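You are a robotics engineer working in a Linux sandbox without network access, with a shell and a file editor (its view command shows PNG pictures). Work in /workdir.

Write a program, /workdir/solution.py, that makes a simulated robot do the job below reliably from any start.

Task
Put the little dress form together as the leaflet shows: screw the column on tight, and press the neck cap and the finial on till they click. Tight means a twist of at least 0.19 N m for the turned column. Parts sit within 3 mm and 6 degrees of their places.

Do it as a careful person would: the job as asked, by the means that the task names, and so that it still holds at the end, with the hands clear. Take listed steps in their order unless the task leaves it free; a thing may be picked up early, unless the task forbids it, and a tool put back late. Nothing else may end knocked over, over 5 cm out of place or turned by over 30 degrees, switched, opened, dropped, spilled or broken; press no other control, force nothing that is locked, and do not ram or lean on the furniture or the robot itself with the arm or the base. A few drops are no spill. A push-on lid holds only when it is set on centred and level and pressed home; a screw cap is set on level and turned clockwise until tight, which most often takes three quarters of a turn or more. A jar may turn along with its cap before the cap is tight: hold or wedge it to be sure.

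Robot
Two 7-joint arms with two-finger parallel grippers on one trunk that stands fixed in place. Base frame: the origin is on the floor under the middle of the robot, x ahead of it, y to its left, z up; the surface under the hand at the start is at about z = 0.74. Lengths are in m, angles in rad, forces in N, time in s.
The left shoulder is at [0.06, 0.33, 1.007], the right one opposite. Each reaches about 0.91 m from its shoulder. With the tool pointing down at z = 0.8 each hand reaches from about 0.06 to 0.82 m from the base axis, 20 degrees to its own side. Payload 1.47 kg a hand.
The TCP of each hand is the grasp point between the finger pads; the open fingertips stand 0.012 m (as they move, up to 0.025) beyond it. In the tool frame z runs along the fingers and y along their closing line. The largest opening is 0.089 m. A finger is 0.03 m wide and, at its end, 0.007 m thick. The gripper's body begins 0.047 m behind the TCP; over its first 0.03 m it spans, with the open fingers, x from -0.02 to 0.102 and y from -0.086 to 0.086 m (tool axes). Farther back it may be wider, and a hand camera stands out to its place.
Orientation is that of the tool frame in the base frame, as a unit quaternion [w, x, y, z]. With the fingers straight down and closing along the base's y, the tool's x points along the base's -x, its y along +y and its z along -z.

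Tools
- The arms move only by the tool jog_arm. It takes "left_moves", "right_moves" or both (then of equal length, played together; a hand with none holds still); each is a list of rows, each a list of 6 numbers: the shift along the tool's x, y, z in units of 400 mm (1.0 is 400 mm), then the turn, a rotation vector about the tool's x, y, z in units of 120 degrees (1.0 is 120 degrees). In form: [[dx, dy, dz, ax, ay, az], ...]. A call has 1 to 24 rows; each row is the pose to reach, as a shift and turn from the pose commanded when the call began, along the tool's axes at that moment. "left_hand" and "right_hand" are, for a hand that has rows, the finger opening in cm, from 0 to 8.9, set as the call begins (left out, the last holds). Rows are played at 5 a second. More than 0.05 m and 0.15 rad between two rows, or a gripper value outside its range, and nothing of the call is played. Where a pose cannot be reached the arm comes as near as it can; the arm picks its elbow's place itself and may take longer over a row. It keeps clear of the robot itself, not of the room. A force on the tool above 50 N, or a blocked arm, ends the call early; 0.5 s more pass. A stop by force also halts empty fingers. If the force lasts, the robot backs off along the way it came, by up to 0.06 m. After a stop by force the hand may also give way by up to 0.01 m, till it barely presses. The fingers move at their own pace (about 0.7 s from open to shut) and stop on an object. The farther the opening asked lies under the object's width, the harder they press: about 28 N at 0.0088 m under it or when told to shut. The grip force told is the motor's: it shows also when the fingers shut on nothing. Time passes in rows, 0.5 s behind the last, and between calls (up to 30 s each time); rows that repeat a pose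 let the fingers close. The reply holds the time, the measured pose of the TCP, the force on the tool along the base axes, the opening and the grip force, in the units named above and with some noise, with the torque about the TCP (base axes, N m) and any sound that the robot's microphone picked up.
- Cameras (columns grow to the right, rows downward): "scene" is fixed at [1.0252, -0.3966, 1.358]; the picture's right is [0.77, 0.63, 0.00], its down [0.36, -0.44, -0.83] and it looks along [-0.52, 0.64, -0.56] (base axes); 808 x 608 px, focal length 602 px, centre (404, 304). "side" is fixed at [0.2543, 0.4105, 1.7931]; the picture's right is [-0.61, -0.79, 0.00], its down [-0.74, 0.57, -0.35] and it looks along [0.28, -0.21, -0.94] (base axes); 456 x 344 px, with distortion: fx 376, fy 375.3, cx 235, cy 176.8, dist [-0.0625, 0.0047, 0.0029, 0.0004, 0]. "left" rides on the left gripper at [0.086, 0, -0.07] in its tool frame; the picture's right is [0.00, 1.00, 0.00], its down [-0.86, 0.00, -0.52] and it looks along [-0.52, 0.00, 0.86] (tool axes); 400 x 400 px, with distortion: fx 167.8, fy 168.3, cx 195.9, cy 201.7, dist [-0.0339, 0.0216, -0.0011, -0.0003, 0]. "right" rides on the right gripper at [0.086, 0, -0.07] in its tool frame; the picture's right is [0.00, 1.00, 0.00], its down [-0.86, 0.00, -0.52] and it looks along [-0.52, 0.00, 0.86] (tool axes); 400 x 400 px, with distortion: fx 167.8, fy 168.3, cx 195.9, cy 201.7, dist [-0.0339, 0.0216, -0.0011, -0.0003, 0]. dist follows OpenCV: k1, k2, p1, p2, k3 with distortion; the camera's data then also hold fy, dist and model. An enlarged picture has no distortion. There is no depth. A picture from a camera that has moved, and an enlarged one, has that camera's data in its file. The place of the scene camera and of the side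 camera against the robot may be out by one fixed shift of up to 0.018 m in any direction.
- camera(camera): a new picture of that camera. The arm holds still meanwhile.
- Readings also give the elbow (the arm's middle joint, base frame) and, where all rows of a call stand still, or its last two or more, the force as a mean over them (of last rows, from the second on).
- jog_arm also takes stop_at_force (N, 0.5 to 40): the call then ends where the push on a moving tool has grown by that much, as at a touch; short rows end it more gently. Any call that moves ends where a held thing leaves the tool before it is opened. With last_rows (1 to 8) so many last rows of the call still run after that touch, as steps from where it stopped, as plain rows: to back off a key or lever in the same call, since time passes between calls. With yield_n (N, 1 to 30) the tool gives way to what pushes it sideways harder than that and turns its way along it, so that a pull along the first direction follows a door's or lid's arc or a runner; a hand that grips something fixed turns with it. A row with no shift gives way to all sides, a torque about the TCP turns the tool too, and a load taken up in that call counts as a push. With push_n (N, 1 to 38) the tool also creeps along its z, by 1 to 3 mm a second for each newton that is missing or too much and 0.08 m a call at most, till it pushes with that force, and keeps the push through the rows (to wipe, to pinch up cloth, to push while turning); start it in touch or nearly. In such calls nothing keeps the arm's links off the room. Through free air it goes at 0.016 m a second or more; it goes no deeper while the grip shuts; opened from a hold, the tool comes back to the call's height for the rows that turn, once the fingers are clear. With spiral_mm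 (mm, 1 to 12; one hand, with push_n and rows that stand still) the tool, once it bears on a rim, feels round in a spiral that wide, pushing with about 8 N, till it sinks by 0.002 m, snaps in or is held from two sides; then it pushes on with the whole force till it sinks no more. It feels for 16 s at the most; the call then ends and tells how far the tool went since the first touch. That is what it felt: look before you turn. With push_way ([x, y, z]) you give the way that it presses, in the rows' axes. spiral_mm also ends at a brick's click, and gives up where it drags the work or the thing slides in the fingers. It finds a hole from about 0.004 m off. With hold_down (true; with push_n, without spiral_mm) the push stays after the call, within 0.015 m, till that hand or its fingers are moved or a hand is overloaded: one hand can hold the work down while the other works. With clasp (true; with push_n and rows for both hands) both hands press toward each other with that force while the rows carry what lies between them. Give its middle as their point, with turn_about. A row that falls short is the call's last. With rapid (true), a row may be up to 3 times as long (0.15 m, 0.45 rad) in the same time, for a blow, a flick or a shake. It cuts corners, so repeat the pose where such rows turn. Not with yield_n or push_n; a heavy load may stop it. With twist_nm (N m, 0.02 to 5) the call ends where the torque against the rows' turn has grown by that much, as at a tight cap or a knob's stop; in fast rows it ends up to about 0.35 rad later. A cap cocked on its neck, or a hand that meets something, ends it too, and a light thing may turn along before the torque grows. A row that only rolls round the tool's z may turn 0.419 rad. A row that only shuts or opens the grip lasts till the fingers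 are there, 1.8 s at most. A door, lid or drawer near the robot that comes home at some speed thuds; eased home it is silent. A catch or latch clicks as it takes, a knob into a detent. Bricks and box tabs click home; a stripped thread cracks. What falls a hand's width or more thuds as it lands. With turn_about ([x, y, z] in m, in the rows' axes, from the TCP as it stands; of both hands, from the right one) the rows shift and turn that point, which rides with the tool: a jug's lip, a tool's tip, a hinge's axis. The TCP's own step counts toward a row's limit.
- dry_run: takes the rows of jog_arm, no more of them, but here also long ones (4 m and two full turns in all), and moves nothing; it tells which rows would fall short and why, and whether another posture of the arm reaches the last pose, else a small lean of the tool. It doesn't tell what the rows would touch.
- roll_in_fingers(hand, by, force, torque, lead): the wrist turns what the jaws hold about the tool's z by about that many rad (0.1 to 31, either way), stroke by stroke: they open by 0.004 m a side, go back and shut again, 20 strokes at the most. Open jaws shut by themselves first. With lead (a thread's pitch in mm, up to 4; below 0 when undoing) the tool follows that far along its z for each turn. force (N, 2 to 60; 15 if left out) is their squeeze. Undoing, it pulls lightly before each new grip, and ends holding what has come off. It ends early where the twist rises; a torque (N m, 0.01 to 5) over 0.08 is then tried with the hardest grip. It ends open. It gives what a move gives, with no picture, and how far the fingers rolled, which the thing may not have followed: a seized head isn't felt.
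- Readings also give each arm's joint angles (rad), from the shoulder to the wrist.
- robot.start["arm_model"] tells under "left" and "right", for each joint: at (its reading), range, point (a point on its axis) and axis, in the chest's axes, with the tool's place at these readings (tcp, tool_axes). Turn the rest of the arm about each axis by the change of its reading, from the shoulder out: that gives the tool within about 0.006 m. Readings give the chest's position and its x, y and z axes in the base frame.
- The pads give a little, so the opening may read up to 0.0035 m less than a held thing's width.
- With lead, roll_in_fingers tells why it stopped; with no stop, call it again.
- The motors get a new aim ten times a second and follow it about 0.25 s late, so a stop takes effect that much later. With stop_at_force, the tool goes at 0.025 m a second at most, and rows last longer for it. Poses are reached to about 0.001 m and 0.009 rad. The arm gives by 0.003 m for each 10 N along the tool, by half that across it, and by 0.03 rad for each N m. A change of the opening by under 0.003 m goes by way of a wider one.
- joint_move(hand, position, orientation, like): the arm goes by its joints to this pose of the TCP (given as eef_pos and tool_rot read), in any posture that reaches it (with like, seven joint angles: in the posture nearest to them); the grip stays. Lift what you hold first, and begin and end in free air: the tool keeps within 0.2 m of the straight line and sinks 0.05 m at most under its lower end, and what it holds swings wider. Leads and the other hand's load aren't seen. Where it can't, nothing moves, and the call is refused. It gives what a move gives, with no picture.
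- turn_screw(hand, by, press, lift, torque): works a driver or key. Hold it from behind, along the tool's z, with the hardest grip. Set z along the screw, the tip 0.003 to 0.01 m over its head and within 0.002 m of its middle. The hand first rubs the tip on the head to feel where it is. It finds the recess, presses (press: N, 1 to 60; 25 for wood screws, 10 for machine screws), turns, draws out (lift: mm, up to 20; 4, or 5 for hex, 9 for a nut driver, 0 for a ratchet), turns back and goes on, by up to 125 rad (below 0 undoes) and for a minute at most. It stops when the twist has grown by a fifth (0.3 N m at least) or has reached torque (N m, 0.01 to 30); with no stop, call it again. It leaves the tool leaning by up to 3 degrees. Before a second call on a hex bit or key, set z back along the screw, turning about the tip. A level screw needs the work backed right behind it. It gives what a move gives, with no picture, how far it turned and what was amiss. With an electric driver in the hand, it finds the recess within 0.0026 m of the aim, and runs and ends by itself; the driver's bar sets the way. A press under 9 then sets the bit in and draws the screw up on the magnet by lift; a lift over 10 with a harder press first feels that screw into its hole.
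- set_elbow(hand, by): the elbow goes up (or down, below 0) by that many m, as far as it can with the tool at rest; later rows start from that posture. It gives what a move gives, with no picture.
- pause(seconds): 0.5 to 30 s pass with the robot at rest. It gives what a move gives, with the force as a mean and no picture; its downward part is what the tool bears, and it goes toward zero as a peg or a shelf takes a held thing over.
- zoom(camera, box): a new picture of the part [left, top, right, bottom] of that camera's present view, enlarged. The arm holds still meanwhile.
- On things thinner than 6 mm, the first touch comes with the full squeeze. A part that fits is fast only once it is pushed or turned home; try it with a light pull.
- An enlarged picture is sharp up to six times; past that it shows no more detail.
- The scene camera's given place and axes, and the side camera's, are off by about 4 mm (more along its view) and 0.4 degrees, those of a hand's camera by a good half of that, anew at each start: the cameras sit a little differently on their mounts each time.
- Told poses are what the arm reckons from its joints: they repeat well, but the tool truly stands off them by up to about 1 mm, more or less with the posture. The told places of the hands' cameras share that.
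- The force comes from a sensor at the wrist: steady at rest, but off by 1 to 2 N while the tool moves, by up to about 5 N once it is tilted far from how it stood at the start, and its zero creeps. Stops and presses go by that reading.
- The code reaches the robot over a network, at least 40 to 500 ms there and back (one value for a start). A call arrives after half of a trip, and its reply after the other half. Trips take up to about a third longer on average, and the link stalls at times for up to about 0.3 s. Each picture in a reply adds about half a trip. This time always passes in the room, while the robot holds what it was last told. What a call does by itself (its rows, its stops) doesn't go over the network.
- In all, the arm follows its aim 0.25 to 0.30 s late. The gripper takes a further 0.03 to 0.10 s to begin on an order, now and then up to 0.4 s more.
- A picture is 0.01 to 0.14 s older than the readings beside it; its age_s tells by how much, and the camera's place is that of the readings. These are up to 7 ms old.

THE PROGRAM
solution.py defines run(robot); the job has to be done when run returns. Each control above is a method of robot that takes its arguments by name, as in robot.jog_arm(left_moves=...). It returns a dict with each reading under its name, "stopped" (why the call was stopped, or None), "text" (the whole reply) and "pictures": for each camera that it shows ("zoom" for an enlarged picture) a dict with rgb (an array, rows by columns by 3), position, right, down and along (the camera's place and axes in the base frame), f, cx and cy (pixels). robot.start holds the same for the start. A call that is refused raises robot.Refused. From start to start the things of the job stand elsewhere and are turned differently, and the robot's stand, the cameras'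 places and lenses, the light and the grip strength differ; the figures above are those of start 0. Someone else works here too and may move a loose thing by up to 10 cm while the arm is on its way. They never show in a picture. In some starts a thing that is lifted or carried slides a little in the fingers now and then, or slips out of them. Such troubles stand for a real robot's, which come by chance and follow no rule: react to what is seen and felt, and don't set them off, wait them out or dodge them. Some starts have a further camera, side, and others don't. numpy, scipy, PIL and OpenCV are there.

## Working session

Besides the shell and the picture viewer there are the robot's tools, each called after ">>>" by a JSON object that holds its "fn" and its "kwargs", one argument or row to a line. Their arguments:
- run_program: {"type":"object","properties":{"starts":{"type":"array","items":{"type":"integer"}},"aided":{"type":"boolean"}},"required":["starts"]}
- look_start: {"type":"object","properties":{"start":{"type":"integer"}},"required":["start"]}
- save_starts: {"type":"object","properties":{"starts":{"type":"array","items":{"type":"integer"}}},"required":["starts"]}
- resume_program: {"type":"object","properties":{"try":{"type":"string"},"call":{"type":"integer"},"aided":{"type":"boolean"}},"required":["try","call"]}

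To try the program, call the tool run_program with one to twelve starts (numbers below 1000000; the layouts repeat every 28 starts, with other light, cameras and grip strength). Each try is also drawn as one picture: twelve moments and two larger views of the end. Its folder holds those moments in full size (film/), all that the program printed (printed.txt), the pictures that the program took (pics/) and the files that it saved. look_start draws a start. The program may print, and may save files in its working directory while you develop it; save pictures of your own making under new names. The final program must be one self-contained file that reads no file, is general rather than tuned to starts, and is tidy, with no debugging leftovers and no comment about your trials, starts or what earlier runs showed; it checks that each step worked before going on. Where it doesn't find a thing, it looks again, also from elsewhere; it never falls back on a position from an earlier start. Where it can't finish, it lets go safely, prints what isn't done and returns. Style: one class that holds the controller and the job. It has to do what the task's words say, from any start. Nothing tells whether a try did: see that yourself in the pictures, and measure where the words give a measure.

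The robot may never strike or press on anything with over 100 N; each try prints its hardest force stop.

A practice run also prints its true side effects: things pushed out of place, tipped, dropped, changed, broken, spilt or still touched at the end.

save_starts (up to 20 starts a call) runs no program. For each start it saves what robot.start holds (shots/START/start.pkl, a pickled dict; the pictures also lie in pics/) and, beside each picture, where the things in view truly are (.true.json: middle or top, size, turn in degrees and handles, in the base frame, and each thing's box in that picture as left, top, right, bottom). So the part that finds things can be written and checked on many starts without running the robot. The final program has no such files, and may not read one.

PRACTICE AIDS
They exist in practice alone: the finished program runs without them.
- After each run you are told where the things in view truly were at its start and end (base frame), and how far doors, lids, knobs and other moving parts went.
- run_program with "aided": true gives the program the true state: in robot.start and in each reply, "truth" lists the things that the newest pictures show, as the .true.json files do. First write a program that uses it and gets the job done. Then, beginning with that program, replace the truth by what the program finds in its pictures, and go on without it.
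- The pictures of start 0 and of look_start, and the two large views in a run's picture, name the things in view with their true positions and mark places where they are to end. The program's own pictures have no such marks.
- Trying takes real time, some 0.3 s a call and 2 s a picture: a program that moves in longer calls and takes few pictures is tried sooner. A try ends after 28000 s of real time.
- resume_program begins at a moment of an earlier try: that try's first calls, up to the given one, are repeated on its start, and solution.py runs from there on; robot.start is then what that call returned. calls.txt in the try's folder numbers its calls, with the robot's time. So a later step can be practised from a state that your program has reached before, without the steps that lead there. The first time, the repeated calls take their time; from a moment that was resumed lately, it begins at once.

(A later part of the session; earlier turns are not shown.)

```bash
cd /workdir && cat src/f_job.py
```

```text
    # ------------------------------------------------------------ picking up

    def plan(self, item, to_seat):
        """A grasp that takes a part to its seat if that can be done, or else to a better place or attitude; or None."""
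        lean = lean_of(item.pose)
        lean = min(lean, np.pi - lean) if item.either_end else lean
        if is_foot(item) and (abs(item.pose[2, 1]) > 0.7 or lean > 135 * DEG):
            aims = {hand: self.aim_in_air(item, hand) for hand in SIDES}
            return cheapest(self.grasp(item, aim, hands=[hand]) for hand, aim in aims.items() if aim)
        aims = [self.aim_at_seat(item)] if to_seat and not (item.stuff == 'linen' and lean > 20 * DEG) else []
        aims += [self.aim_aside(item)]
        if lean > 120 * DEG and item.ways is None:
            aims += [self.aim_aside(item, [turn(Y * way * np.pi / 2) for way in (-1, 1)])]
        grasps = (self.grasp(item, aim, cants) for cants, aim in product(((0,), np.array([-28, -14, 14, 28]) * DEG), aims))
        return next(filter(None, grasps), None)

    def neighbours(self, item):
        """The loose parts nearest to a part, which could be set aside."""
        loose = [other for other in self.parts[self.placed:] if other is not item and other.pose is not None]
        return sorted((other for other in loose if other.stuff != 'steel'),
                      key=lambda other: length(middle_of(other) - middle_of(item)))[:4]

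    def plan_or_clear(self, item, to_seat):
        """A plan for a part; where a neighbour leaves no room for any, that one is set aside first."""
        grasp = self.plan(item, to_seat)
        if grasp:
            return grasp
        for other in () if self.reserved else self.neighbours(item):
            pose, other.pose = other.pose, None
            grasp, other.pose = self.plan(item, False), pose
            if grasp:
                self.make_way(other, grasp)
        self.lose(item)
        raise Setback(f'there is no way to take the {item.name}')

    def make_way(self, other, grasp):
        """Set aside a part that is in the way of a grasp; the step then begins anew."""
        self.reserved = [posed(make_hand(grasp.item.width + SLACK), grasp.tool)]
        try:
            self.carry(other, to_seat=False)
        finally:
            self.reserved = []
        raise Setback(f'the {other.name} was in the way of the {grasp.item.name}')

    def approach(self, item, to_seat):
        """Bring the open hand before a part, having seen it from two sides; gives the grasp, or None if plans have changed."""
        grasp = self.plan_or_clear(item, to_seat)
        self.use(grasp.hand)
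        corners = apply(item.pose, item.points)
        top = np.r_[middle_of(item)[:2], corners[:, 2].max()]
        self.travel(self.viewpoint(top, grasp.tool, 0.13), item.width + SLACK)
        view = self.look(corners, 35 * MM)
        guesses = self.recognise(item, view)
        if not guesses:
            self.mirages.append((item.name, middle_of(item)))
            self.lose(item)
            raise Setback(f'the {item.name} is not where it was seen')
        self.touch_up(view, but=item)
        grasp = self.plan_or_clear(item, to_seat)
        if grasp.hand != self.hand:
            return None
        self.travel(backed(grasp.tool, STANDOFF))
        before = item.pose
        if not self.confirm(item, guesses, [view, self.look(apply(item.pose, item.points), 8 * MM)]):
            return None
        grasp.tool = item.pose @ inverse(before) @ grasp.tool
        return grasp

    def close_on(self, item, tool):
        """Go round a part from the stand-off and shut the fingers on it."""
        self.refusals.append((self.hand, tool))
        self.move_exactly(backed(tool, STANDOFF - 5 * MM))
        for force, step in ((5, 5 * MM), (7, 2.5 * MM)):
            if length((self.tool() - tool)[:3, 3]) > 3 * MM:
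                self.feel(tool, force, step)
        if length((self.tool() - tool)[:3, 3]) > 3 * MM:
            raise Setback(f'the fingers met something on their way round the {item.name}')
        self.move_exactly(tool)
        self.set_fingers(0)
        if not -4.5 * MM < self.opening() - item.width < 3 * MM:
            self.set_fingers(item.width + SLACK)
            raise Setback(f'the fingers did not close on the {item.name} as they should')
        self.refusals.pop()

    def take(self, grasp):
        self.close_on(grasp.item, grasp.tool)
        miss = inverse(self.tool()) @ grasp.tool
        self.held, self.hold = grasp.item, frame(miss[:3, 3] * (1, 0, 1), turn(turn_of(miss) * Y)) @ grasp.hold
        self.held.pose = self.tool() @ self.hold

    def check_hold(self):
        self.measure_hold(self.look(apply(self.held.pose, self.held.points), 10 * MM))

    def lift(self):
        """Lift the held part, right off the stand if it is there, and see how it sits in the fingers."""
        item = self.held
        on_stand = self.placed and length((item.pose - self.site)[:2, 3]) < 8 * MM
        rise = max(LIFT, TABLE + item.mouth + HOVER - item.pose[2, 3] if on_stand else 0)
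        self.move(shifted(self.tool(), Z * rise), step=0.01)
        self.check_hold()

    def hand_over(self, aim):
        """Pass the held foot to the other hand, which gives it the rest of a quarter turn; gives that hand's aim."""
        foot, goal = self.held, self.goal_for(aim)
        self.travel(goal @ inverse(self.hold))
        self.check_hold()
        onward = self.aim_aside(foot, None if goal[2, 2] > 0 else [turn(X * way * np.pi / 2) for way in (-1, 1)])
        with self.other_hand_at_work():
            grasp = self.grasp(foot, onward, hands=[self.hand])
            if not grasp:
                raise Setback(f'the {self.hand} hand cannot take the {foot.name} over')
            self.travel(backed(grasp.tool, STANDOFF), foot.width + SLACK)
            self.take(grasp)
        with suppress(Setback):
            self.let_go(foot)
            self.park()
        self.hand, self.held = grasp.hand, foot
        self.check_hold()
        return onward

    # ------------------------------------------------------------ putting down

    def goal_for(self, aim):
        goal = self.placing(self.hand, self.held, self.hold, aim, leave=1)[1]
        if goal is None:
            raise Setback(f'the {self.held.name} cannot be put there as it is held')
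        return goal

    def above(self, goal):
        return self.held.pose[2, 3] - goal[2, 3]

    def let_go(self, item):
        self.held = None
        self.set_fingers(item.width + SLACK)
        self.move(backed(self.tool(), STANDOFF), step=0.015)

    def set_down(self, aim):
        """Stand the held part on the mat."""
        item, goal = self.held, self.goal_for(aim)
        self.travel(shifted(goal, Z * HOVER) @ inverse(self.hold))
        with suppress(Setback):
            self.check_hold()
        if np.isfinite(strain(goal @ inverse(self.hold), self.shoulders[self.hand], leave=1)):
            self.move_exactly(shifted(goal, Z * HOVER) @ inverse(self.hold))
        self.feel(shifted(self.tool(), -Z * (self.above(goal) + 8 * MM)), 3, step=1.5 * MM)
        if self.above(goal) > 7 * MM:
            self.move(shifted(self.tool(), Z * LIFT))
            self.cluttered.append(posed(item, goal))
            raise Setback(f'something lies where the {item.name} was to stand')
        item.pose = shifted(goal, (item.pose - goal)[:3, 3] * (1, 1, 0))
        self.let_go(item)

    def find_stand(self, guide, like):
        """Look down on the stand, and for it round about if it has been moved; gives the view."""
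        foot = self.parts[0]
        for spin in (0, 0.6, -0.6):
            top = apply(guide.pose, Z * guide.high[2])
            self.travel(self.viewpoint(top, spun(like, spin), 0.13))
            view = self.look(np.vstack([apply(foot.pose, foot.points), top]), 10 * MM)
            there = self.placed > 6 or self.find_foot([view])
            if there and (guide is foot or self.find_guide(guide, [view])):
                return view
            middle = foot.pose[:3, 3] + Z * (top[2] - TABLE) / 2
            self.travel(self.viewpoint(middle + 0.08 * unit((self.shoulders[self.hand] - middle) * (1, 1, 0)), like, 0.25))
            self.find_feet_again(self.look(middle[None], 0.2), 0.11)
        raise Setback('the stand is not as it was left')

    def line_up(self):
        """Bring the held part just over its seat, as seen from there; gives that seat."""
        item, foot = self.held, self.parts[0]
        guide, rise = self.parts[item.guide], Z * (item.mouth - item.seat + HOVER)
        above = self.find_stand(guide, self.goal_for(self.aim_at_seat(item)) @ inverse(self.hold))
        goal = self.goal_for(self.aim_at_seat(item))
        way = heading(goal[:3, 0]) - heading(foot.pose[:3, 0])
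        self.travel(shifted(goal, rise) @ inverse(self.hold))
        for _ in range(3):
            marks = [apply(item.pose, item.points), apply(guide.pose, guide.points[guide.points[:, 2] > guide.high[2] - 0.042])]
            view = self.look(np.vstack(marks), 8 * MM)
            self.measure_hold(view)
            view.hand[-1].pose = item.pose
            if not (self.find_foot([above, view], 2 * MM) if guide is foot else self.find_guide(guide, [above, view])):
                raise Setback('the stand has shifted')
            goal = self.seat_of(item, heading(foot.pose[:3, 0]) + way)
            if length(item.pose[:3, 3] - goal[:3, 3] - rise) < 4 * MM and lean_of(item.pose) < 3 * DEG:
                break
            self.move(shifted(goal, rise) @ inverse(self.hold), step=0.01)
        return goal

    def lower(self, goal):
        """Lower the held part onto its seat, feeling round for the way in if it meets the rim."""
        item, tool = self.held, goal @ inverse(self.hold)
        depth, aside = item.mouth - item.seat, unit(tool[:3, 1] * (1, 1, 0))
        for x, y in ((0, 0), (1.8, 0), (-1.8, 0), (0, 1.8), (0, -1.8), (3.2, 1.8), (-3.2, -1.8), (-3.2, 1.8), (3.2, -1.8)):
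            offset = (x * np.cross(Z, aside) + y * aside) * MM
            self.move_exactly(shifted(tool, offset + Z * (depth + 4 * MM)))
            bottom = shifted(tool, offset - Z * 8 * MM)
            self.feel(bottom, 4)
            if self.above(goal) < depth - 3.2 * MM:
                break
            self.move(shifted(self.tool(), Z * (depth + 4 * MM - self.above(goal))))
        else:
            raise Setback(f'the {item.name} does not go on')
        for force in (7, 11):
            if self.above(goal) > (5.5 * MM if item.joint else 1.5 * MM):
                self.feel(bottom, force, step=1.5 * MM)

    def put_on(self):
        """Take the held part to the stand and lower it there, with a fresh look if it does not go on."""
        for chances in (2, 1, 0):
            try:
                return self.lower(self.line_up())
            except Setback:
                if self.held:
                    self.move(shifted(self.tool(), Z * (LIFT + (self.held.mouth - self.held.seat) / 2)))
                if not (self.held and chances):
                    raise

    def check_seated(self, item):
        """See that a part that has been let go sits where it should."""
        guide = self.parts[item.guide or 0]
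        view = self.look(np.vstack([apply(other.pose, other.points) for other in (item, guide)]), 10 * MM)
        if item is not guide:
            self.find_guide(guide, [view])
            item.pose = self.seat_of(item, heading(item.pose[:3, 0]))
        spread = (3, 3, 0.5) if item is guide else (0.7, 0.7, 3)
        result = fit(item, item.pose, [view], leeway(spread, (0.3, 0.3, 3)), self.known(), 3 * MM)
        raised, item.pose = (result.pose - item.pose)[2, 3], result.pose
        if result.score < 0.35 or not (item is guide or self.sits(item)):
            self.lose(item)
            raise Setback(f'the {item.name} does not sit right')
        item.pose = shifted(item.pose, -Z * raised)

    # ------------------------------------------------------------ fastening

    def press(self):
        """Press the held part home; tells whether it has clicked."""
        for force in (18, 28):
            if 'snap' not in self.heard:
                self.feel(shifted(self.tool(), -Z * (3 + 0.45 * force) * MM), force, step=MM)
        self.move(shifted(self.tool(), Z * 0.25 * MM * max(self.read('wrist_force')[2] - 2, 0)))
        return 'snap' in self.heard

    def straighten(self):
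        """The pole has some play: if the form leans, bring its top back over its feet."""
        lean = (self.parts[0].pose - self.held.pose)[:3, 3] * (1, 1, 0)
        if 2 * MM < length(lean) < 8 * MM:
            self.move(shifted(self.tool(), lean), step=MM)
            for item in self.parts[6:self.placed]:
                item.pose = shifted(item.pose, lean)

    def round_column(self, hand, angle=0):
        """A hand's pose, upright round the column, at an angle from the middle of its roll."""
        place = apply(self.parts[3].pose, Z * (22 * MM + finger_reach(self.parts[3].width)))
        return aimed(place, heading(place - self.shoulders[hand]) - angle)

    def steadying_grasp(self, hands=tuple(SIDES), without=()):
        """The best grasp on a foot that leaves the other hand room to turn the column; None if there is none."""
        grasps = []
        for turner, holder in permutations(SIDES):
            tool, shoulder = self.round_column(turner), self.shoulders[turner]
            if holder in hands and np.isfinite(strain(backed(tool, STANDOFF), shoulder)):
                wrist = wrist_of(tool, shoulder)
                arm = make_arm(tool, None, wrist, elbow_of(wrist, shoulder))
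                grasps += [self.grasp(foot, None, hands=[holder], things=self.known(foot, *without) + arm)
                           for foot in self.parts[:2]]
        return cheapest(grasps)

    def hold_stand(self):
        """Take hold of a foot, if there is room for that or can be made; tells whether it is held."""
        column, grasp = self.parts[3], self.steadying_grasp()
        if not grasp:
            for other in self.neighbours(column):
                if grasp := self.steadying_grasp(without=[other]):
                    self.make_way(other, grasp)
            return False
        self.use(grasp.hand)
        self.find_stand(column, grasp.tool)
        grasp = self.steadying_grasp([self.hand])
        if not grasp:
            raise Setback('the stand has turned')
        self.travel(backed(grasp.tool, STANDOFF), grasp.item.width + SLACK)
        self.close_on(grasp.item, grasp.tool)
        return True

    def free_sector(self):
        """The widest range of angles through which the hand may roll round the column, and one at which it can come and go."""
        points, width = cloud_of(self.known(*self.parts[:self.placed])), self.parts[3].width + SLACK
        angles = np.arange(-24, 25) * 0.1
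        free = [self.room(self.hand, [self.round_column(self.hand, angle)], width, points) > 7 * MM for angle in angles]
        first, end = max(np.flatnonzero(np.diff(np.r_[0, free, 0])).reshape(-1, 2), key=np.ptp, default=(0, 0))
        if end - first < 6:
            raise Setback('there is no room to turn the column')
        rooms = [self.room(self.hand, [backed(self.round_column(self.hand, angle), by) for by in (0, 0.03, 0.06, 0.09)], width, points)
                 for angle in angles[first:end]]
        return angles[first], angles[end - 1], angles[first + np.argmax(rooms - 3 * MM * abs(angles[first:end]))]

    def stroke(self, end, twists, enough, push):
        """Turn the column on till the hand has this yaw; once it is snug, go in small steps and note each twist.

        Tells whether the twist has been enough twice.
        """
        zero, steps, tight = self.read('wrist_torque')[2], 6 * bool(twists), False
        while (left := self.stance()[5] - end) > 0.04 and steps < 22 and not tight:
            if steps:
                self.roll(0.04, 0.03, **push)
                twist = abs(self.read('wrist_torque')[2] - zero)
                twists += [twist] * bool(twist > 0.07)
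                steps, tight = steps + (1 if twist > 0.07 else -1), np.greater_equal(twists, enough).sum() > 1
            else:
                steps = 6 * bool(self.roll(min(left, 1.9), 0.08, twist_nm=0.08, **push))
        if push:
            self.roll(0, push_n=1)
        return tight

    def turn_tight(self, push):
        """Go round the column and turn it, stroke by stroke, till it is tight; less will do if the fingers keep slipping."""
        column, (back, on, start) = self.parts[3], self.free_sector()
        above = self.find_stand(column, self.round_column(self.hand, start))
        self.travel(backed(self.round_column(self.hand, start), STANDOFF), column.width + SLACK)
        self.find_guide(column, [above, self.look(apply(column.pose, column.points), 8 * MM)])
        self.close_on(column, self.round_column(self.hand, start))
        middle, run, stalls, twists = self.stance()[5] + start, 0, 0, []
        while not self.stroke(middle - on, twists, max(TIGHT - 0.006 * stalls, 0.2), push):
            run, stalls = run + on - back, stalls + (max(twists, default=0) > 0.15)
            if run > 50 or stalls > 8:
                raise Setback('the column does not get tight')
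            self.set_fingers(column.width + 10 * MM)
            self.roll(self.stance()[5] - middle + back)
            self.set_fingers(0)
        self.tight, column.pose = True, self.seat_of(column, 0)
        self.set_fingers(column.width + SLACK)
        self.roll(self.stance()[5] - middle + start)
        self.move(backed(self.tool(), STANDOFF), step=0.015)

    def screw(self):
        """Screw the column tight while the other hand holds a foot or, failing that, while pressing the stand down."""
        if self.hold_stand():
            with self.other_hand_at_work():
                self.turn_tight({})
                self.park()
            self.let_go(self.parts[0])
        else:
            self.use(min(SIDES, key=lambda hand: length(self.shoulders[hand] - self.site[:3, 3])))
            self.turn_tight({'push_n': 22})

    def finish(self, again=False):
        """Let go of the part that has been lowered onto the stand, once it has clicked if it should.

        One that sits right and has twice been pressed in full is home, though no click was heard.
        """
        item = self.held
        home = item.joint != 'snap' or self.press() or again
        if home and item.joint == 'snap':
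            self.straighten()
        seat = self.seat_of(item, heading(item.pose[:3, 0]))
        self.held, item.pose = None, shifted(seat, Z * self.above(seat) * (item.joint == 'thread'))
        if not home:
            self.lose(item)
            raise Setback(f'the {item.name} did not click')
        self.placed += bool(item.joint)
        self.let_go(item)
        if not item.joint:
            self.check_seated(item)
            self.placed += 1

    # ------------------------------------------------------------ the whole

    def carry(self, item, to_seat):
        """Take a part one stage on: to its seat, or to a place on the mat."""
        if self.sits(item) and item.joint != 'snap':
            self.placed += 1
            return
        grasp = self.approach(item, to_seat)
        if not grasp:
            return
        sitting = self.sits(item)
        self.take(grasp)
        if sitting:
            return self.finish(again=True)
        self.heard = ''
        self.lift()
        if grasp.aim.kind != 'seat':
            self.set_down(self.hand_over(grasp.aim) if grasp.aim.kind == 'air' else grasp.aim)
        elif item.guide is None:
            self.set_down(grasp.aim)
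            self.check_seated(item)
            self.placed += 1
        else:
            self.put_on()
            self.finish()

    def start_stand(self):
        """Choose and clear a site, and put the studded foot there."""
        foot = self.parts[0]
        in_the_way = self.choose_site()
        if in_the_way:
            self.carry(in_the_way[0], to_seat=False)
        elif length((self.site - foot.pose)[:2, 3]) > MM or lean_of(foot.pose) > 1.5 * DEG:
            self.carry(foot, to_seat=True)
        else:
            self.placed = 1

    def draw_back(self):
        self.held = None
        self.set_fingers(self.opening() + 10 * MM)
        self.feel(backed(self.tool(), STANDOFF), 12, step=5 * MM)
        self.feel(shifted(self.tool(), Z * 15 * MM), 8, step=5 * MM)

    def put_down_somehow(self, item):
        """Stand the held part on the mat, or else lay it down as it is held, if need be right where it is."""
        with suppress(Setback):
            return self.set_down(self.aim_aside(item))
        with suppress(Setback):
            if self.held:
                self.set_down(self.aim_aside(item, [item.pose[:3, :3]]))
        with suppress(Setback):
            if self.held:
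                self.feel(shifted(self.tool(), Z * (TABLE - apply(item.pose, item.points)[:, 2].min())), 3)
        self.held = None
        if item.pose is not None:
            self.lose(item)

    def recover(self):
        """After a setback: put down what is held, open the hands and draw them back."""
        both = not self.resting(self.other_hand())
        if both:
            with self.other_hand_at_work(), suppress(Setback):
                self.draw_back()
        if self.held:
            self.put_down_somehow(self.held)
        with suppress(Setback):
            self.draw_back()
            self.call('pause', seconds=1)
        for hand in 2 * self.hands() if both else ():
            self.hand = hand
            with suppress(Setback):
                self.park()

    def get_ready(self):
        for hand in SIDES:
            self.hand = hand
            goal = frame(self.rest_of(hand)[:3, 3], self.tool()[:3, :3])
            self.go_by_joints(goal, self.plain_way(goal)[0])
        for hand in SIDES:
            self.hand = hand
            self.park()

    def advance(self):
        if all(item.pose is None for item in self.parts):
            self.get_ready()
            self.survey()
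        elif self.missing:
            item = self.missing.pop()
            if item.pose is None:
                self.search(item)
        elif self.placed == 4 and not self.tight:
            self.screw()
        elif self.parts[self.placed].pose is None:
            self.search(self.parts[self.placed])
        elif self.placed:
            self.carry(self.parts[self.placed], to_seat=True)
        else:
            self.start_stand()

    def assemble(self):
        tries = Counter()
        while self.placed < len(self.parts) and tries[self.placed, self.tight] < 24:
            stage = self.placed, self.tight
            tries[stage] += 1
            try:
                self.advance()
            except Setback as setback:
                print(f'Setback: {setback}.')
                tries[stage] += tries[stage, str(setback)]
                tries[stage, str(setback)] += 1
                self.recover()
        with suppress(Setback):
            self.park()
        left = ['screwing the column tight'] * (not self.tight) + [item.name for item in self.parts[self.placed:]]
        print(f'Not done: {", ".join(left)}.' if left else 'The dress form is together.')


def run(robot):
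    DressFormJob(robot).assemble()
```

```bash
cd /workdir && cat src/d_planning.py src/c_moving.py
```

```text
    # ------------------------------------------------------------ room, routes and grasps

    def from_sides(self, points):
        """How far points keep from the table's ends, where a wall may stand."""
        return np.minimum(points[..., 1] - self.table[0, 1], self.table[1, 1] - points[..., 1])

    def brink(self, place):
        """How likely the held part is to go over the table's front edge, were it to fall from a place."""
        return ramp(place[0] - self.table[0, 0], 0.1, 0.02) if self.held else 0

    def headroom(self, hand, tools, corners):
        """For each pose, the room that the arm and the tool's corners have from the walls and over the table.

        The mat and the boards are known more exactly than other things, so room over them counts threefold.
        """
        tools, shoulder = np.array(tools), self.shoulders[hand]
        points, wrist = corners @ tools[:, :3, :3].transpose(0, 2, 1) + tools[:, None, :3, 3], wrist_of(tools, shoulder)
        return np.min([3 * (points[..., 2] - self.floor(points, 4 * MM)).min(1), wrist[:, 2] - TABLE - 0.08,
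                       self.from_sides(points).min(1), self.from_sides(wrist) - 0.07,
                       self.from_sides(elbow_of(wrist, shoulder)) - ELBOW], axis=0)

    def room(self, hand, tools, width, points, hold=None):
        """The least room that an arm, and the held part at this hold, has in any of these poses; things count by their points."""
        model, shoulder = make_hand(round(width, 3)), self.shoulders[hand]
        load = [] if hold is None else [apply(hold, self.held.points)]
        least = self.headroom(hand, tools, np.vstack([model.points, *load])).min()
        if least > 0:
            wrists = wrist_of(np.array(tools), shoulder)
            tall = points[points[:, 2] > wrists[:, 2].min() - 0.1]
            least = min(least, distance_to(model, tools, points),
                        *(off_line(tall, *ends).min(initial=1) - 0.07 for ends in zip(wrists, elbow_of(wrists, shoulder))))
        return min(least, distance_to(self.held, np.array(tools) @ hold, points)) if load and least > 0 else least

    def drawn_in(self, stance):
        """A stance, drawn toward the shoulder as far as it takes to be in reach."""
        shoulder, stance = self.shoulders[self.hand], stance.copy()
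        for _ in range(40):
            if length(wrist_of(aimed(stance[:3], stance[5], stance[3:5]), shoulder) - shoulder) < REACH + 4 * MM:
                break
            stance[:2] -= 5 * MM * unit(stance[:2] - shoulder[:2])
        return stance

    def route(self, goal, width, points):
        """Legs that lead up, across and down to a pose, by the least way round that keeps off the points; or None."""
        start, end, hold = self.stance(), self.stance(goal), self.hold if self.held else None
        at_ends = min(self.room(self.hand, [tool], width, points, hold) for tool in (self.tool(), goal))
        aside, level, best = np.r_[unit(np.cross(end[:3] - start[:3], Z)), 0, 0, 0], max(start[2], end[2]), None
        if rolled_over(self.read('joint angles')) and length(end[3:5] - start[3:5]) > 0.4:
            level = max(level, TABLE + 0.2)
        rises = np.r_[0:max(1.14 - level, 0.05):0.02, -0.04:-abs(start[2] - end[2]):-0.04]

        def effort(way):
            return abs(way[0]) + abs(way[1]) + 0.2 * bool(way[1]) * self.brink((start + end)[:3] / 2 + aside[:3] * way[1])

        for rise, detour in sorted(product(rises, (0, 0.08, -0.08, 0.16, -0.16)), key=effort):
            tops = [np.r_[stance[:2], level + rise, stance[3:]] for stance in (start, end)]
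            tops[1:1] = [(tops[0] + tops[1]) / 2 + aside * detour] if detour else []
            corners = [start, *map(self.drawn_in, tops), end]
            legs = [between(a, b, 0.02) for a, b in zip(corners, corners[1:])]
            spare = self.room(self.hand, legs[0][-1:] + sum(legs[1:-1], []), width, points, hold) - 20 * MM
            if best is None or spare > best[0]:
                spare = min(spare, self.room(self.hand, legs[0] + legs[-1], width, points, hold) - min(at_ends - MM, 5 * MM))
                best = max(best or (-1,), (spare, corners), key=lambda way: way[0])
            if best[0] >= 0:
                break
        legs = [between(a, b, 0.04) for a, b in zip(best[1], best[1][1:]) if length(b - a) > MM]
        return legs if best[0] > -14 * MM else None

    def viewpoint(self, point, like, distance):
        """A tool pose, as like the given one as may be, from which the camera looks down on a point."""
        stance, mount, shoulder = self.stance(like), self.cameras[self.hand].mount, self.shoulders[self.hand]
        out, options = unit((point - shoulder) * (1, 1, 0)), []
        for spin, share, back, side, far in product((0, 0.7, -0.7, 1.5, -1.5), (1, 0.5, 0), (0, 0.3, 0.6, -0.3),
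                                                    (0, 0.3, -0.3), (1, 1.3, 1.7, 2.3)):
            axes = aimed(point, stance[5] + spin, stance[3:5] * share)[:3, :3]
            ray = unit(back * out + side * np.cross(Z, out) - Z)
            tool = frame(point - ray * distance * far - axes @ mount[:3, 3], axes)
            x, y, z = ray @ axes
            if -0.12 < -x / z < 0.65 and abs(y / z) < 0.5 and np.isfinite(strain(tool, shoulder)):
                cost = 0.5 * abs(spin) + 0.3 * (1 - share) + 1.5 * np.hypot(back, side) + far
                options.append((cost + 2.5 * self.brink(tool[:3, 3]), tool))
        points, hold = self.obstacles(), self.hold if self.held else None
        marks, best = point + 6 * MM * np.array([X, -X, Y, -Y]) + Z * 2 * MM, (np.inf, None)
        for cost, tool in sorted(options, key=lambda option: option[0]):
            if cost >= best[0]:
                break
            load = [posed(self.held, tool @ hold)] if self.held else []
            cost += hidden((tool @ mount)[:3, 3], marks, self.known() + load).sum()
            if cost < best[0] and self.room(self.hand, [tool], self.opening(), points, hold) > 18 * MM:
                best = cost, tool
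        if best[1] is None:
            raise Setback(f'the {self.hand} hand has nowhere to look from')
        return best[1]

    def placing_strain(self, hand, holds, aim, leave=0):
        """What it costs an arm to bring a part in these holds to each of an aim's poses, were nothing in the way."""
        tools = aim.poses @ inverse(holds)[..., None, :, :]
        return aim.costs + np.maximum(*(strain(frame(Z * up) @ tools, self.shoulders[hand], leave) for up in (0, aim.rise)))

    def placing(self, hand, item, hold, aim, leave=0):
        """The cheapest of an aim's poses for a part in this hold: cost and pose."""
        tools, costs, best = aim.poses @ inverse(hold), self.placing_strain(hand, hold, aim, leave), (np.inf, None)
        for k in np.argsort(costs):
            if costs[k] + 0.1 >= best[0]:
                break
            ways = [([shifted(tools[k], Z * up) for up in (0, aim.rise / 2, aim.rise)], item.width + 4 * MM),
                    ([backed(tools[k], by) for by in (0, STANDOFF / 2, STANDOFF)], item.width + SLACK)]
            room = AMPLE
            for way, width in ways:
                if costs[k] + crowding(room, leave) < best[0]:
                    room = min(room, self.room(hand, way, width, aim.around), 3 * distance_to(make_hand(width), way, aim.stand))
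            best = min(best, (costs[k] + crowding(room, leave), aim.poses[k]), key=lambda option: option[0])
        return best

    def grasp(self, item, aim, cants=(0,), hands=tuple(SIDES), things=None):
        """The best grasp by which a part can be taken to an aim, or with no aim be held where it is; None if there is none.

        It keeps clear of the given things, or else of all that are known. Grasps are tried in the order of the least
        that they may cost, which rises as their neighbours turn out crowded.
        """
        tools, holds, costs, attitudes = grasps_on(item, cants)
        _, firsts, kinds = np.unique(holds.reshape(-1, 16).round(4) + 0.0, axis=0, return_index=True, return_inverse=True)
        around, own, lift = cloud_of(things or self.known(item)), cloud_of([item]), Z * (LIFT if aim else 0)
        corners = np.vstack([make_hand(item.width + extra).points for extra in (0, SLACK)])
        corners = corners[ConvexHull(corners).vertices]
        best, kinds = Record(cost=np.inf), kinds.ravel()
        for hand in sorted(hands, key=lambda hand: length(self.shoulders[hand] - item.pose[:3, 3])) if len(tools) else ():
            cost = costs + np.maximum(*(strain(frame(up) @ tools, self.shoulders[hand]) for up in (0 * lift, 2 * lift)))
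            cost += 0.25 * (hand != self.hand)
            for _, tool in filter(lambda refusal: refusal[0] == hand, self.refusals):
                cost += 1.5 * (length(tools[:, :3, 3] - tool[:3, 3]) < 0.03) * (abs(tools - tool).max((1, 2)) < 0.45)
            onward = self.placing_strain(hand, holds[firsts], aim).min(1) if aim else np.zeros(len(firsts))
            ceiling, sure = np.zeros(len(tools)), np.full(len(firsts), not aim)
            usable = np.isfinite(cost + onward[kinds])
            ceiling[usable] = self.headroom(hand, tools[usable], corners) if usable.any() else []
            for _ in range(1200):
                least = cost + onward[kinds] + crowding(ceiling)
                k = least.argmin()
                if least[k] + 0.12 >= best.cost:
                    break
                way = [backed(tools[k], by) for by in (0, STANDOFF / 2, STANDOFF)]
                room = self.room(hand, [tools[k], shifted(tools[k], lift)], item.width, around)
                room = min(room, self.room(hand, way, item.width + SLACK, around)) if room > 3 * MM else room
                alike = np.flatnonzero(attitudes == attitudes[k])
                ceiling[alike] = np.minimum(ceiling[alike], room + 2 * length(tools[alike, :3, 3] - tools[k, :3, 3]))
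                room = min(room, 4 * distance_to(make_hand(item.width + SLACK), way, own)) if room > 3 * MM else room
                if not sure[kinds[k]] and cost[k] + onward[kinds[k]] + crowding(room) < best.cost:
                    onward[kinds[k]], sure[kinds[k]] = self.placing(hand, item, holds[k], aim)[0], True
                total, cost[k] = cost[k] + onward[kinds[k]] + crowding(room), np.inf
                if total < best.cost:
                    best = Record(cost=total, item=item, aim=aim, hand=hand, tool=tools[k], hold=holds[k])
        return best if np.isfinite(best.cost) else None

    # ------------------------------------------------------------ where parts are to go

    def aim(self, kind, item, poses, rise, costs=0.0):
        """Poses at which a part may be put from so far above, with what stands round them."""
        stand = self.parts[:self.placed] if kind == 'seat' else []
        return Record(kind=kind, poses=np.array(poses), costs=np.zeros(len(poses)) + costs, rise=rise,
                      stand=cloud_of(stand), around=cloud_of(self.known(item, *stand)))

    def seat_of(self, item, yaw):
        if item.guide is None:
            return frame(self.site[:3, 3], turn(Z * yaw))
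        guide = self.parts[item.guide]
        return frame(apply(guide.pose, Z * guide.high[2]) + Z * (item.seat - guide.seat - guide.high[2]), turn(Z * yaw))

    def sits(self, item):
        """Whether the next part is on the stand, at its place or waiting there to be fastened."""
        if item.guide is None or item is not self.parts[self.placed]:
            return False
        yaw = heading(item.pose[:3, 0])
        off = (item.pose - self.seat_of(item, yaw))[:3, 3]
        askew = 0 if item.ways is None else abs(wrap(yaw - heading(self.parts[0].pose[:3, 0]) - item.ways)).min()
        return length(off[:2]) < 3 * MM and -4 * MM < off[2] < (6 if item.joint else 2.6) * MM and \
            max(askew, lean_of(item.pose)) < 4 * DEG

    def aim_at_seat(self, item):
        along = heading((self.parts[0].pose if self.placed else self.site)[:3, 0])
        yaws = np.arange(24) * 15 * DEG if item.ways is None else along + item.ways
        return self.aim('seat', item, [self.seat_of(item, yaw) for yaw in yaws], item.mouth - item.seat + HOVER + 10 * MM)

    def space(self, things, edges=True):
        """For each cell of the table, how far it is from these things and from the table's edges."""
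        free = np.uint8(((CELLS[..., :2] > self.table[0]) & (CELLS[..., :2] < self.table[1])).all(-1) | (not edges))
        for item in things:
            cv2.fillConvexPoly(free, cv2.convexHull(np.int32(np.c_[cell_of(apply(item.pose, item.points))[::-1]])), 0)
        return cv2.distanceTransform(free, cv2.DIST_L2, 5) * CELL

    def trouble(self, item, places, sites):
        """How awkward it is to bring a part from places to a stand at sites, and how much nearer it is than is good."""
        height = TABLE + item.mouth + item.high[2] + 0.29 - self.shoulders['left'][2]
        limit, fetches, brings = 0.076 + np.sqrt(REACH ** 2 - height ** 2), [], []
        for shoulder in self.shoulders.values():
            to_part, to_site = (places - shoulder)[..., :2], (sites - shoulder)[..., :2]
            behind = ramp(length(to_part) - length(to_site), -0.1, 0)
            in_line = ramp(abs(np.sin(heading(to_part) - heading(to_site))) * length(to_site), 0.15, 0.11)
            fetches.append(1.5 * ramp(length(to_part), 0.64, 0.8) + 9 * ramp(length(to_part), 0.82, 0.88) +
                           4 * behind * in_line * (item.joint == 'snap'))
            brings.append(np.maximum(length(to_site) - limit + 0.03, 0) ** 2 / 0.05 ** 2)
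        direct = np.minimum(*(fetch + bring for fetch, bring in zip(fetches, brings)))
        keep = 0.135 if item.stuff == 'linen' else 0.1 if item.joint == 'snap' else 0.06
        return np.minimum(direct, np.minimum(*fetches) + np.minimum(*brings) + 2.5), keep - length((places - sites)[..., :2])

    def lane_widths(self, sites, ways):
        """For each site, the most room to either side that a hand has as it reaches for a foot; the feet point these ways."""
        posts = [posed(post, board.pose) for board in self.boards for post in board.pieces[1:]]
        space = self.space([item for item in (*self.parts[4:], *posts, self.leaflet) if item.pose is not None], edges=False)
        outward = np.stack([np.cos(ways), np.sin(ways), 0 * ways], -1)
        widths = np.min([space[cell_of(sites[:, None] + outward * out)] for out in (0.12, 0.16, 0.2, 0.24)], axis=0)
        wrists = sites[:, None] + outward * 0.27
        usable = [(length(wrists - self.shoulders[hand]) < 0.62) & (outward[..., 1] * side > 0.3) for hand, side in SIDES.items()]
        return (widths * np.any(usable, axis=0)).max(1)

    def choose_site(self):
        """Where the stand is best built, and which parts are in the way there."""
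        foot, spots = self.parts[0], CELLS[::2, ::2].reshape(-1, 3)
        spots = spots[(spots[:, 0] > self.table[0, 0]) & (spots[:, 0] < 0.75) & (abs(spots[:, 1]) < 0.3)]
        sites = np.array([(*spot, yaw) for spot, yaw in product(spots, np.arange(12) * 15 * DEG)] +
                         [(*foot.pose[:2, 3], TABLE, heading(foot.pose[:3, 0]))])
        ways = sites[:, 3:] + np.arange(4) * np.pi / 2
        arms = np.stack([np.cos(ways), np.sin(ways), 0 * ways], -1)[:, :, None] * np.linspace(0.01, 0.07, 6)[:, None]
        under = cell_of(sites[:, None, :3] + arms.reshape(len(sites), -1, 3))
        fixed = [item for item in (*self.boards, self.leaflet, *self.cluttered) if item.pose is not None]
        clear = self.space(fixed)[under].min(1) - 9 * MM
        cost, blocked = 50 * (clear < 7 * MM) + ramp(clear, 25 * MM, 7 * MM), []
        cost[-1] += 50 * (lean_of(foot.pose) > 1.5 * DEG) - 1.5
        cost += self.trouble(foot, middle_of(foot), sites[:, :3])[0]
        cost += 4 * sum(ramp(length((sites[:, :3] - shoulder)[:, :2]), 0.74, 0.82) for shoulder in self.shoulders.values())
        cost += 2 * ramp(self.lane_widths(sites[:, :3], ways), 70 * MM, 40 * MM)
        cost += 1.5 * ramp(sites[:, 0] - self.table[0, 0], 0.16, 0.08)
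        loose = [item for item in self.parts[1:] if item.pose is not None]
        for item in loose:
            trouble, too_near = self.trouble(item, middle_of(item), sites[:, :3])
            too_near = np.maximum(too_near, 22 * MM - self.space([item])[under].min(1))
            cost += trouble + ramp(too_near, -25 * MM, 0) + (too_near > 0) * (2.5 if item.joint == 'snap' else 1.5)
            blocked.append(too_near > 0)
        doubted = np.zeros(len(sites), bool)
        for _ in range(12):
            best = cost.argmin()
            self.site = frame(sites[best, :3], turn(Z * sites[best, 3]))
            in_the_way = [item for item, near in zip(loose, blocked) if near[best]]
            if doubted[best] or self.can_steady(in_the_way):
                break
            alike = (length(sites[:, :2] - sites[best, :2]) < 0.04) & (abs(wrap(4 * (sites[:, 3] - sites[best, 3]))) < 80 * DEG)
            cost, doubted = cost + 2 * (alike & ~doubted), doubted | alike
        return in_the_way

    def can_steady(self, without):
        """Whether a hand could hold a foot at the site while the other turns the column, were these parts gone."""
        poses = [item.pose for item in self.parts]
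        for item in self.parts[:4]:
            item.pose = spun(shifted(self.site, Z * item.seat), np.pi / 2 * (item is self.parts[1]))
        grasp = self.steadying_grasp(without=without)
        for item, pose in zip(self.parts, poses):
            item.pose = pose
        return bool(grasp)

    def aim_aside(self, item, attitudes=None):
        """Free places on the mat, upright or in these attitudes, from which a part can well be taken to the stand."""
        stand = [posed(foot, spun(self.site, foot.ways[0])) for foot in self.parts[:2]]
        others = self.known(item)
        own = item.radius if attitudes else length(item.points[:, :2]).max()
        clear = self.space(others + self.reserved + self.cluttered + [foot for foot in stand if foot.name != item.name]) - own
        trouble, too_near = self.trouble(item, CELLS, self.site[:3, 3])
        tall = self.space([other for other in others if apply(other.pose, other.points)[:, 2].max() > TABLE + 0.08])
        cost = trouble + 9 * ramp(clear, 20 * MM, 8 * MM) + 2 * ramp(clear, 60 * MM, 15 * MM) + 2 * length(CELLS - middle_of(item))
        cost += 2 * ramp(too_near, -40 * MM, 0) + 9 * (too_near > 0) + 1.5 * ramp(tall, 0.12, 0.05)
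        reaches = [ramp(length((CELLS - shoulder)[..., :2]), 0.62, 0.8) for shoulder in self.shoulders.values()]
        cost += 0.6 * sum(reaches) + 99 * (clear < 8 * MM)
        poses, costs = [], []
        for reach in reaches * 3:
            cell = np.unravel_index((cost + 12 * reach ** 2).argmin(), cost.shape)
            for yaw, axes in product(np.arange(12) * 30 * DEG, attitudes or [np.eye(3)]):
                poses.append(shifted(self.settled(item, turn(Z * yaw) @ axes, CELLS[cell]), Z * 5 * MM * bool(attitudes)))
                costs.append(cost[cell])
            cost[length(CELLS - CELLS[cell]) < 0.08] = np.inf
        return self.aim('mat', item, poses, LIFT, costs)

    def aim_in_air(self, foot, hand):
        """Poses, half way through a quarter turn about its length, in which this hand can hold out a foot to the other."""
        points, poses, costs = cloud_of(self.known(foot)), [], []
        rolls = (135, -135) if lean_of(foot.pose) > 135 * DEG else (45, -45)
        for x, y, yaw, roll in product((0.48, 0.55, 0.62), (-0.1, 0, 0.1), (0, 20, -20, 180, 160, 200), rolls):
            axes = turn(Z * yaw * DEG) @ turn(X * roll * DEG)
            if axes @ foot.pose[2, :3] @ unit(Z + Y * SIDES[hand]) > 0.85:
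                height = points[length(points[:, :2] - (x, y)) < 0.2, 2].max(initial=TABLE) + 0.06
                poses.append(frame((x, y, height), axes))
                costs.append(8 * (height - TABLE) + 3 * abs(y) + 4 * abs(x - 0.5) + 2 * ramp(x - self.table[0, 0], 0.12, 0.05))
        return self.aim('air', foot, poses, 0, costs) if poses else None


# ---------------------------------------------------------------- the job

class Setback(Exception):
    """A step did not go as it should."""


class DressFormJob:

    def __init__(self, robot):
        start = robot.start
        self.robot, self.readings, self.heard = robot, dict(start), ''
        self.shoulders = {hand: np.add(start['chest position'], start['arm_model'][hand]['point'][0]) for hand in SIDES}
        self.arms, self.cameras = start['arm_model'], {}
        for hand in SIDES:
            picture = start['pictures'][hand]
            pose = frame(picture['position'], np.c_[picture['right'], picture['down'], picture['along']])
            self.cameras[hand] = Record(lens=picture, mount=inverse(self.tool(hand)) @ pose, mat=mat_tint(picture['rgb']))
        self.table = extent_of([make_view(camera.lens, camera.mat) for camera in self.cameras.values()])
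        self.parts, self.boards, self.leaflet = make_parts(), make_boards(), make_leaflet()
        self.cross = make_cross(*self.parts[:2])
        self.hand = 'left'    # the hand at work
        self.held = None      # the part in that hand
        self.hold = None      # that part's pose in the tool frame
        self.site = None      # where the studded foot is to stand
        self.placed = 0       # how many parts are together
        self.tight = False    # whether the column has been screwed tight
        self.reserved = []    # room that nothing is to be set down in
        self.cluttered = []   # places where a part could not be set down
        self.missing = []     # parts to be looked for before the work goes on
        self.refusals = []    # grasps that came to nothing
        self.mirages = []     # places where a part was thought to be, and was not

    # ------------------------------------------------------------ readings and moves

    def call(self, name, **arguments):
        try:
            reply = getattr(self.robot, name)(**arguments)
        except self.robot.Refused as refusal:
            raise Setback(f'{name} was refused: {refusal}') from None
        self.readings.update(reply)
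        self.heard += ''.join(line for line in reply['text'].splitlines() if 'heard' in line)
        return reply

    def read(self, name, hand=None):
        return np.array(self.readings[f'{hand or self.hand}_{name}'])

    def tool(self, hand=None):
        axes = Rotation.from_quat(np.roll(self.read('tool_rot', hand), -1)).as_matrix()
        return frame(self.read('eef_pos', hand), axes)

    def opening(self):
        return round(float(self.read('grip_width')), 4)

    def other_hand(self):
        return next(hand for hand in SIDES if hand != self.hand)

    def stance(self, tool=None):
        """Place, lean and yaw of a pose, or of the hand as it is; the yaw is counted as the wrist has to roll."""
        wound = 0 if tool is not None else self.read('joint angles')[[4, 6]].sum() * SIDES[self.hand]
        tool = self.tool() if tool is None else tool
        middle = heading(tool[:3, 3] - self.shoulders[self.hand]) + wound
        return np.r_[tool[:3, 3], swing(-Z, tool[:3, 2])[:2], middle + wrap(yaw_of(tool) - middle)]

    def send(self, steps, width=None, **options):
        """One call that takes the hand by these shifts and turns; tells why it stopped, if it did."""
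        options[self.hand + '_moves'] = (np.array(steps) / np.repeat((0.4, 120 * DEG), 3)).tolist()
        if width is not None:
            options[self.hand + '_hand'] = float(np.clip(width * 100, 0, 8.9))
        stopped = self.call('jog_arm', **options)['stopped']
        self.mind_load()
        return stopped

    def mind_load(self):
        if self.held:
            self.held.pose = self.tool() @ self.hold
            if self.opening() < 0.4 * self.held.width:
                lost, self.held = self.held, None
                self.lose(lost)
                raise Setback(f'the {lost.name} slipped out of the fingers')

    def jog(self, poses, width=None, **options):
        return self.send([np.r_[step[:3, 3], turn_of(step)] for step in inverse(self.tool()) @ np.array(poses)], width, **options)

    def roll(self, by, step=0.4, **options):
        """Roll the tool about its own z; seen from behind, above zero is clockwise."""
        return self.send([(0, 0, 0, 0, 0, angle) for angle in np.linspace(0, by, int(abs(by) / step) + 2)[1:]], **options)

    def play(self, poses, width=None):
        """Go through poses in free air, in one call, and come to rest."""
        stopped = self.jog(poses + poses[-1:] * 2, width)
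        miss = inverse(self.tool()) @ poses[-1]
        if stopped or length(miss[:3, 3]) > 10 * MM or length(turn_of(miss)) > 0.06:
            raise Setback(f'the {self.hand} hand did not get there: {stopped or "out of reach"}')

    def plain_way(self, goal):
        """The plain posture for a pose, and the tool's poses as the joints go there from where they are."""
        arm, angles = self.arms[self.hand], self.read('joint angles')
        chest = self.tool() @ inverse(reckon(arm, angles))
        posture = plain_posture(arm, inverse(chest) @ goal, angles)
        return posture, [chest @ reckon(arm, step) for step in np.linspace(angles, posture, 7)]

    def go_by_joints(self, goal, posture):
        with suppress(Setback):
            self.call('joint_move', hand=self.hand, position=goal[:3, 3].tolist(), like=posture.tolist(),
                      orientation=np.roll(Rotation.from_matrix(goal[:3, :3]).as_quat(), 1).tolist())
        self.mind_load()

    def mind_posture(self):
        """Put the arm right if its elbow has swung aside or its wrist is bent back, and there is room for that."""
        angles = self.read('joint angles')
        if abs(angles[2]) > (0.6 if rolled_over(angles) else 0.25) or bent_back(angles):
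            posture, way = self.plain_way(self.tool())
            if self.room(self.hand, way, self.opening(), self.obstacles(), self.hold if self.held else None) > 15 * MM:
                self.go_by_joints(self.tool(), posture)

    def sweep(self, poses, width=None):
        """Go a long way, in stretches so short that the elbow cannot stray into a wall nor the wrist bend far back."""
        while poses:
            self.mind_posture()
            stretch = min(1.5 * (self.from_sides(self.read('elbow')) - ELBOW), 0.35)
            wrists = wrist_of(np.array([self.tool(), *poses]), self.shoulders[self.hand])
            most = 2 if rolled_over(self.read('joint angles')) else 20
            count = np.clip(np.searchsorted(length(np.diff(wrists, axis=0)).cumsum(), stretch), 2, most)
            self.play(poses[:count], width)
            poses, width = poses[count:], None

    def line(self, goal, step):
        start, end = self.stance(), self.stance(goal)
        end[5] = start[5] + wrap(end[5] - start[5])
        return between(start, end, step)

    def move(self, goal, step=0.025):
        """A short, straight move."""
        poses = self.line(goal, step)
        for first in range(0, len(poses), 20):
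            self.play(poses[first:first + 20])

    def move_exactly(self, goal):
        for _ in range(3):
            self.move(goal)
            miss = inverse(self.tool()) @ goal
            if length(miss[:3, 3]) < 0.4 * MM and length(turn_of(miss)) < 0.005:
                break

    def feel(self, goal, force, step=2.5 * MM):
        """Creep straight toward a pose; tells whether something stopped the hand on the way."""
        poses = self.line(goal, step)
        return any(self.jog(poses[first:first + 24], stop_at_force=force) for first in range(0, len(poses), 24))

    def set_fingers(self, width):
        self.send([np.zeros(6)], width)

    def travel(self, goal, width=None):
        """Go to a pose by a way that is clear; a held part may have slid, so it comes down the last of it by feel."""
        widest = max(width or 0, self.opening())
        legs = self.route(goal, widest, self.obstacles())
        if legs is None:
            legs = self.route(goal, widest, cloud_of(self.known()))
        if legs is None:
            raise Setback(f'the {self.hand} hand has no clear way')
        for leg in legs:
            gently = self.held and leg is legs[-1] and self.tool()[2, 3] > goal[2, 3] + 8 * MM
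            self.sweep(leg[:-1] if gently else leg, width)
            width = None
            if gently and self.feel(goal, 6, step=5 * MM):
                self.move(shifted(self.tool(), Z * 8 * MM))
        if width:
            self.set_fingers(width)

    def rest_of(self, hand):
        return aimed((0.32, 0.32 * SIDES[hand], 1.24), 0)

    def resting(self, hand):
        return length((self.tool(hand) - self.rest_of(hand))[:3, 3]) < 0.02

    def park(self):
        self.travel(self.rest_of(self.hand))

    def use(self, hand):
        """Set this hand to work, with the other one out of the way."""
        if hand != self.hand:
            self.park()
            self.hand = hand

    @contextmanager
    def other_hand_at_work(self):
        """The hand at work stays as it is, with what it holds, while the other one does something."""
        held, self.held, self.hand = self.held, None, self.other_hand()
        try:
            yield
        finally:
            self.held, self.hand = held, self.other_hand()

    def other_arm(self):
        """The other arm as things to keep clear of."""
        hand = self.other_hand()
        tool, width = self.tool(hand), max(round(float(self.read('grip_width', hand)), 2), 0.01)
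        return make_arm(tool, width, wrist_of(tool, self.shoulders[hand]), self.read('elbow', hand))
```

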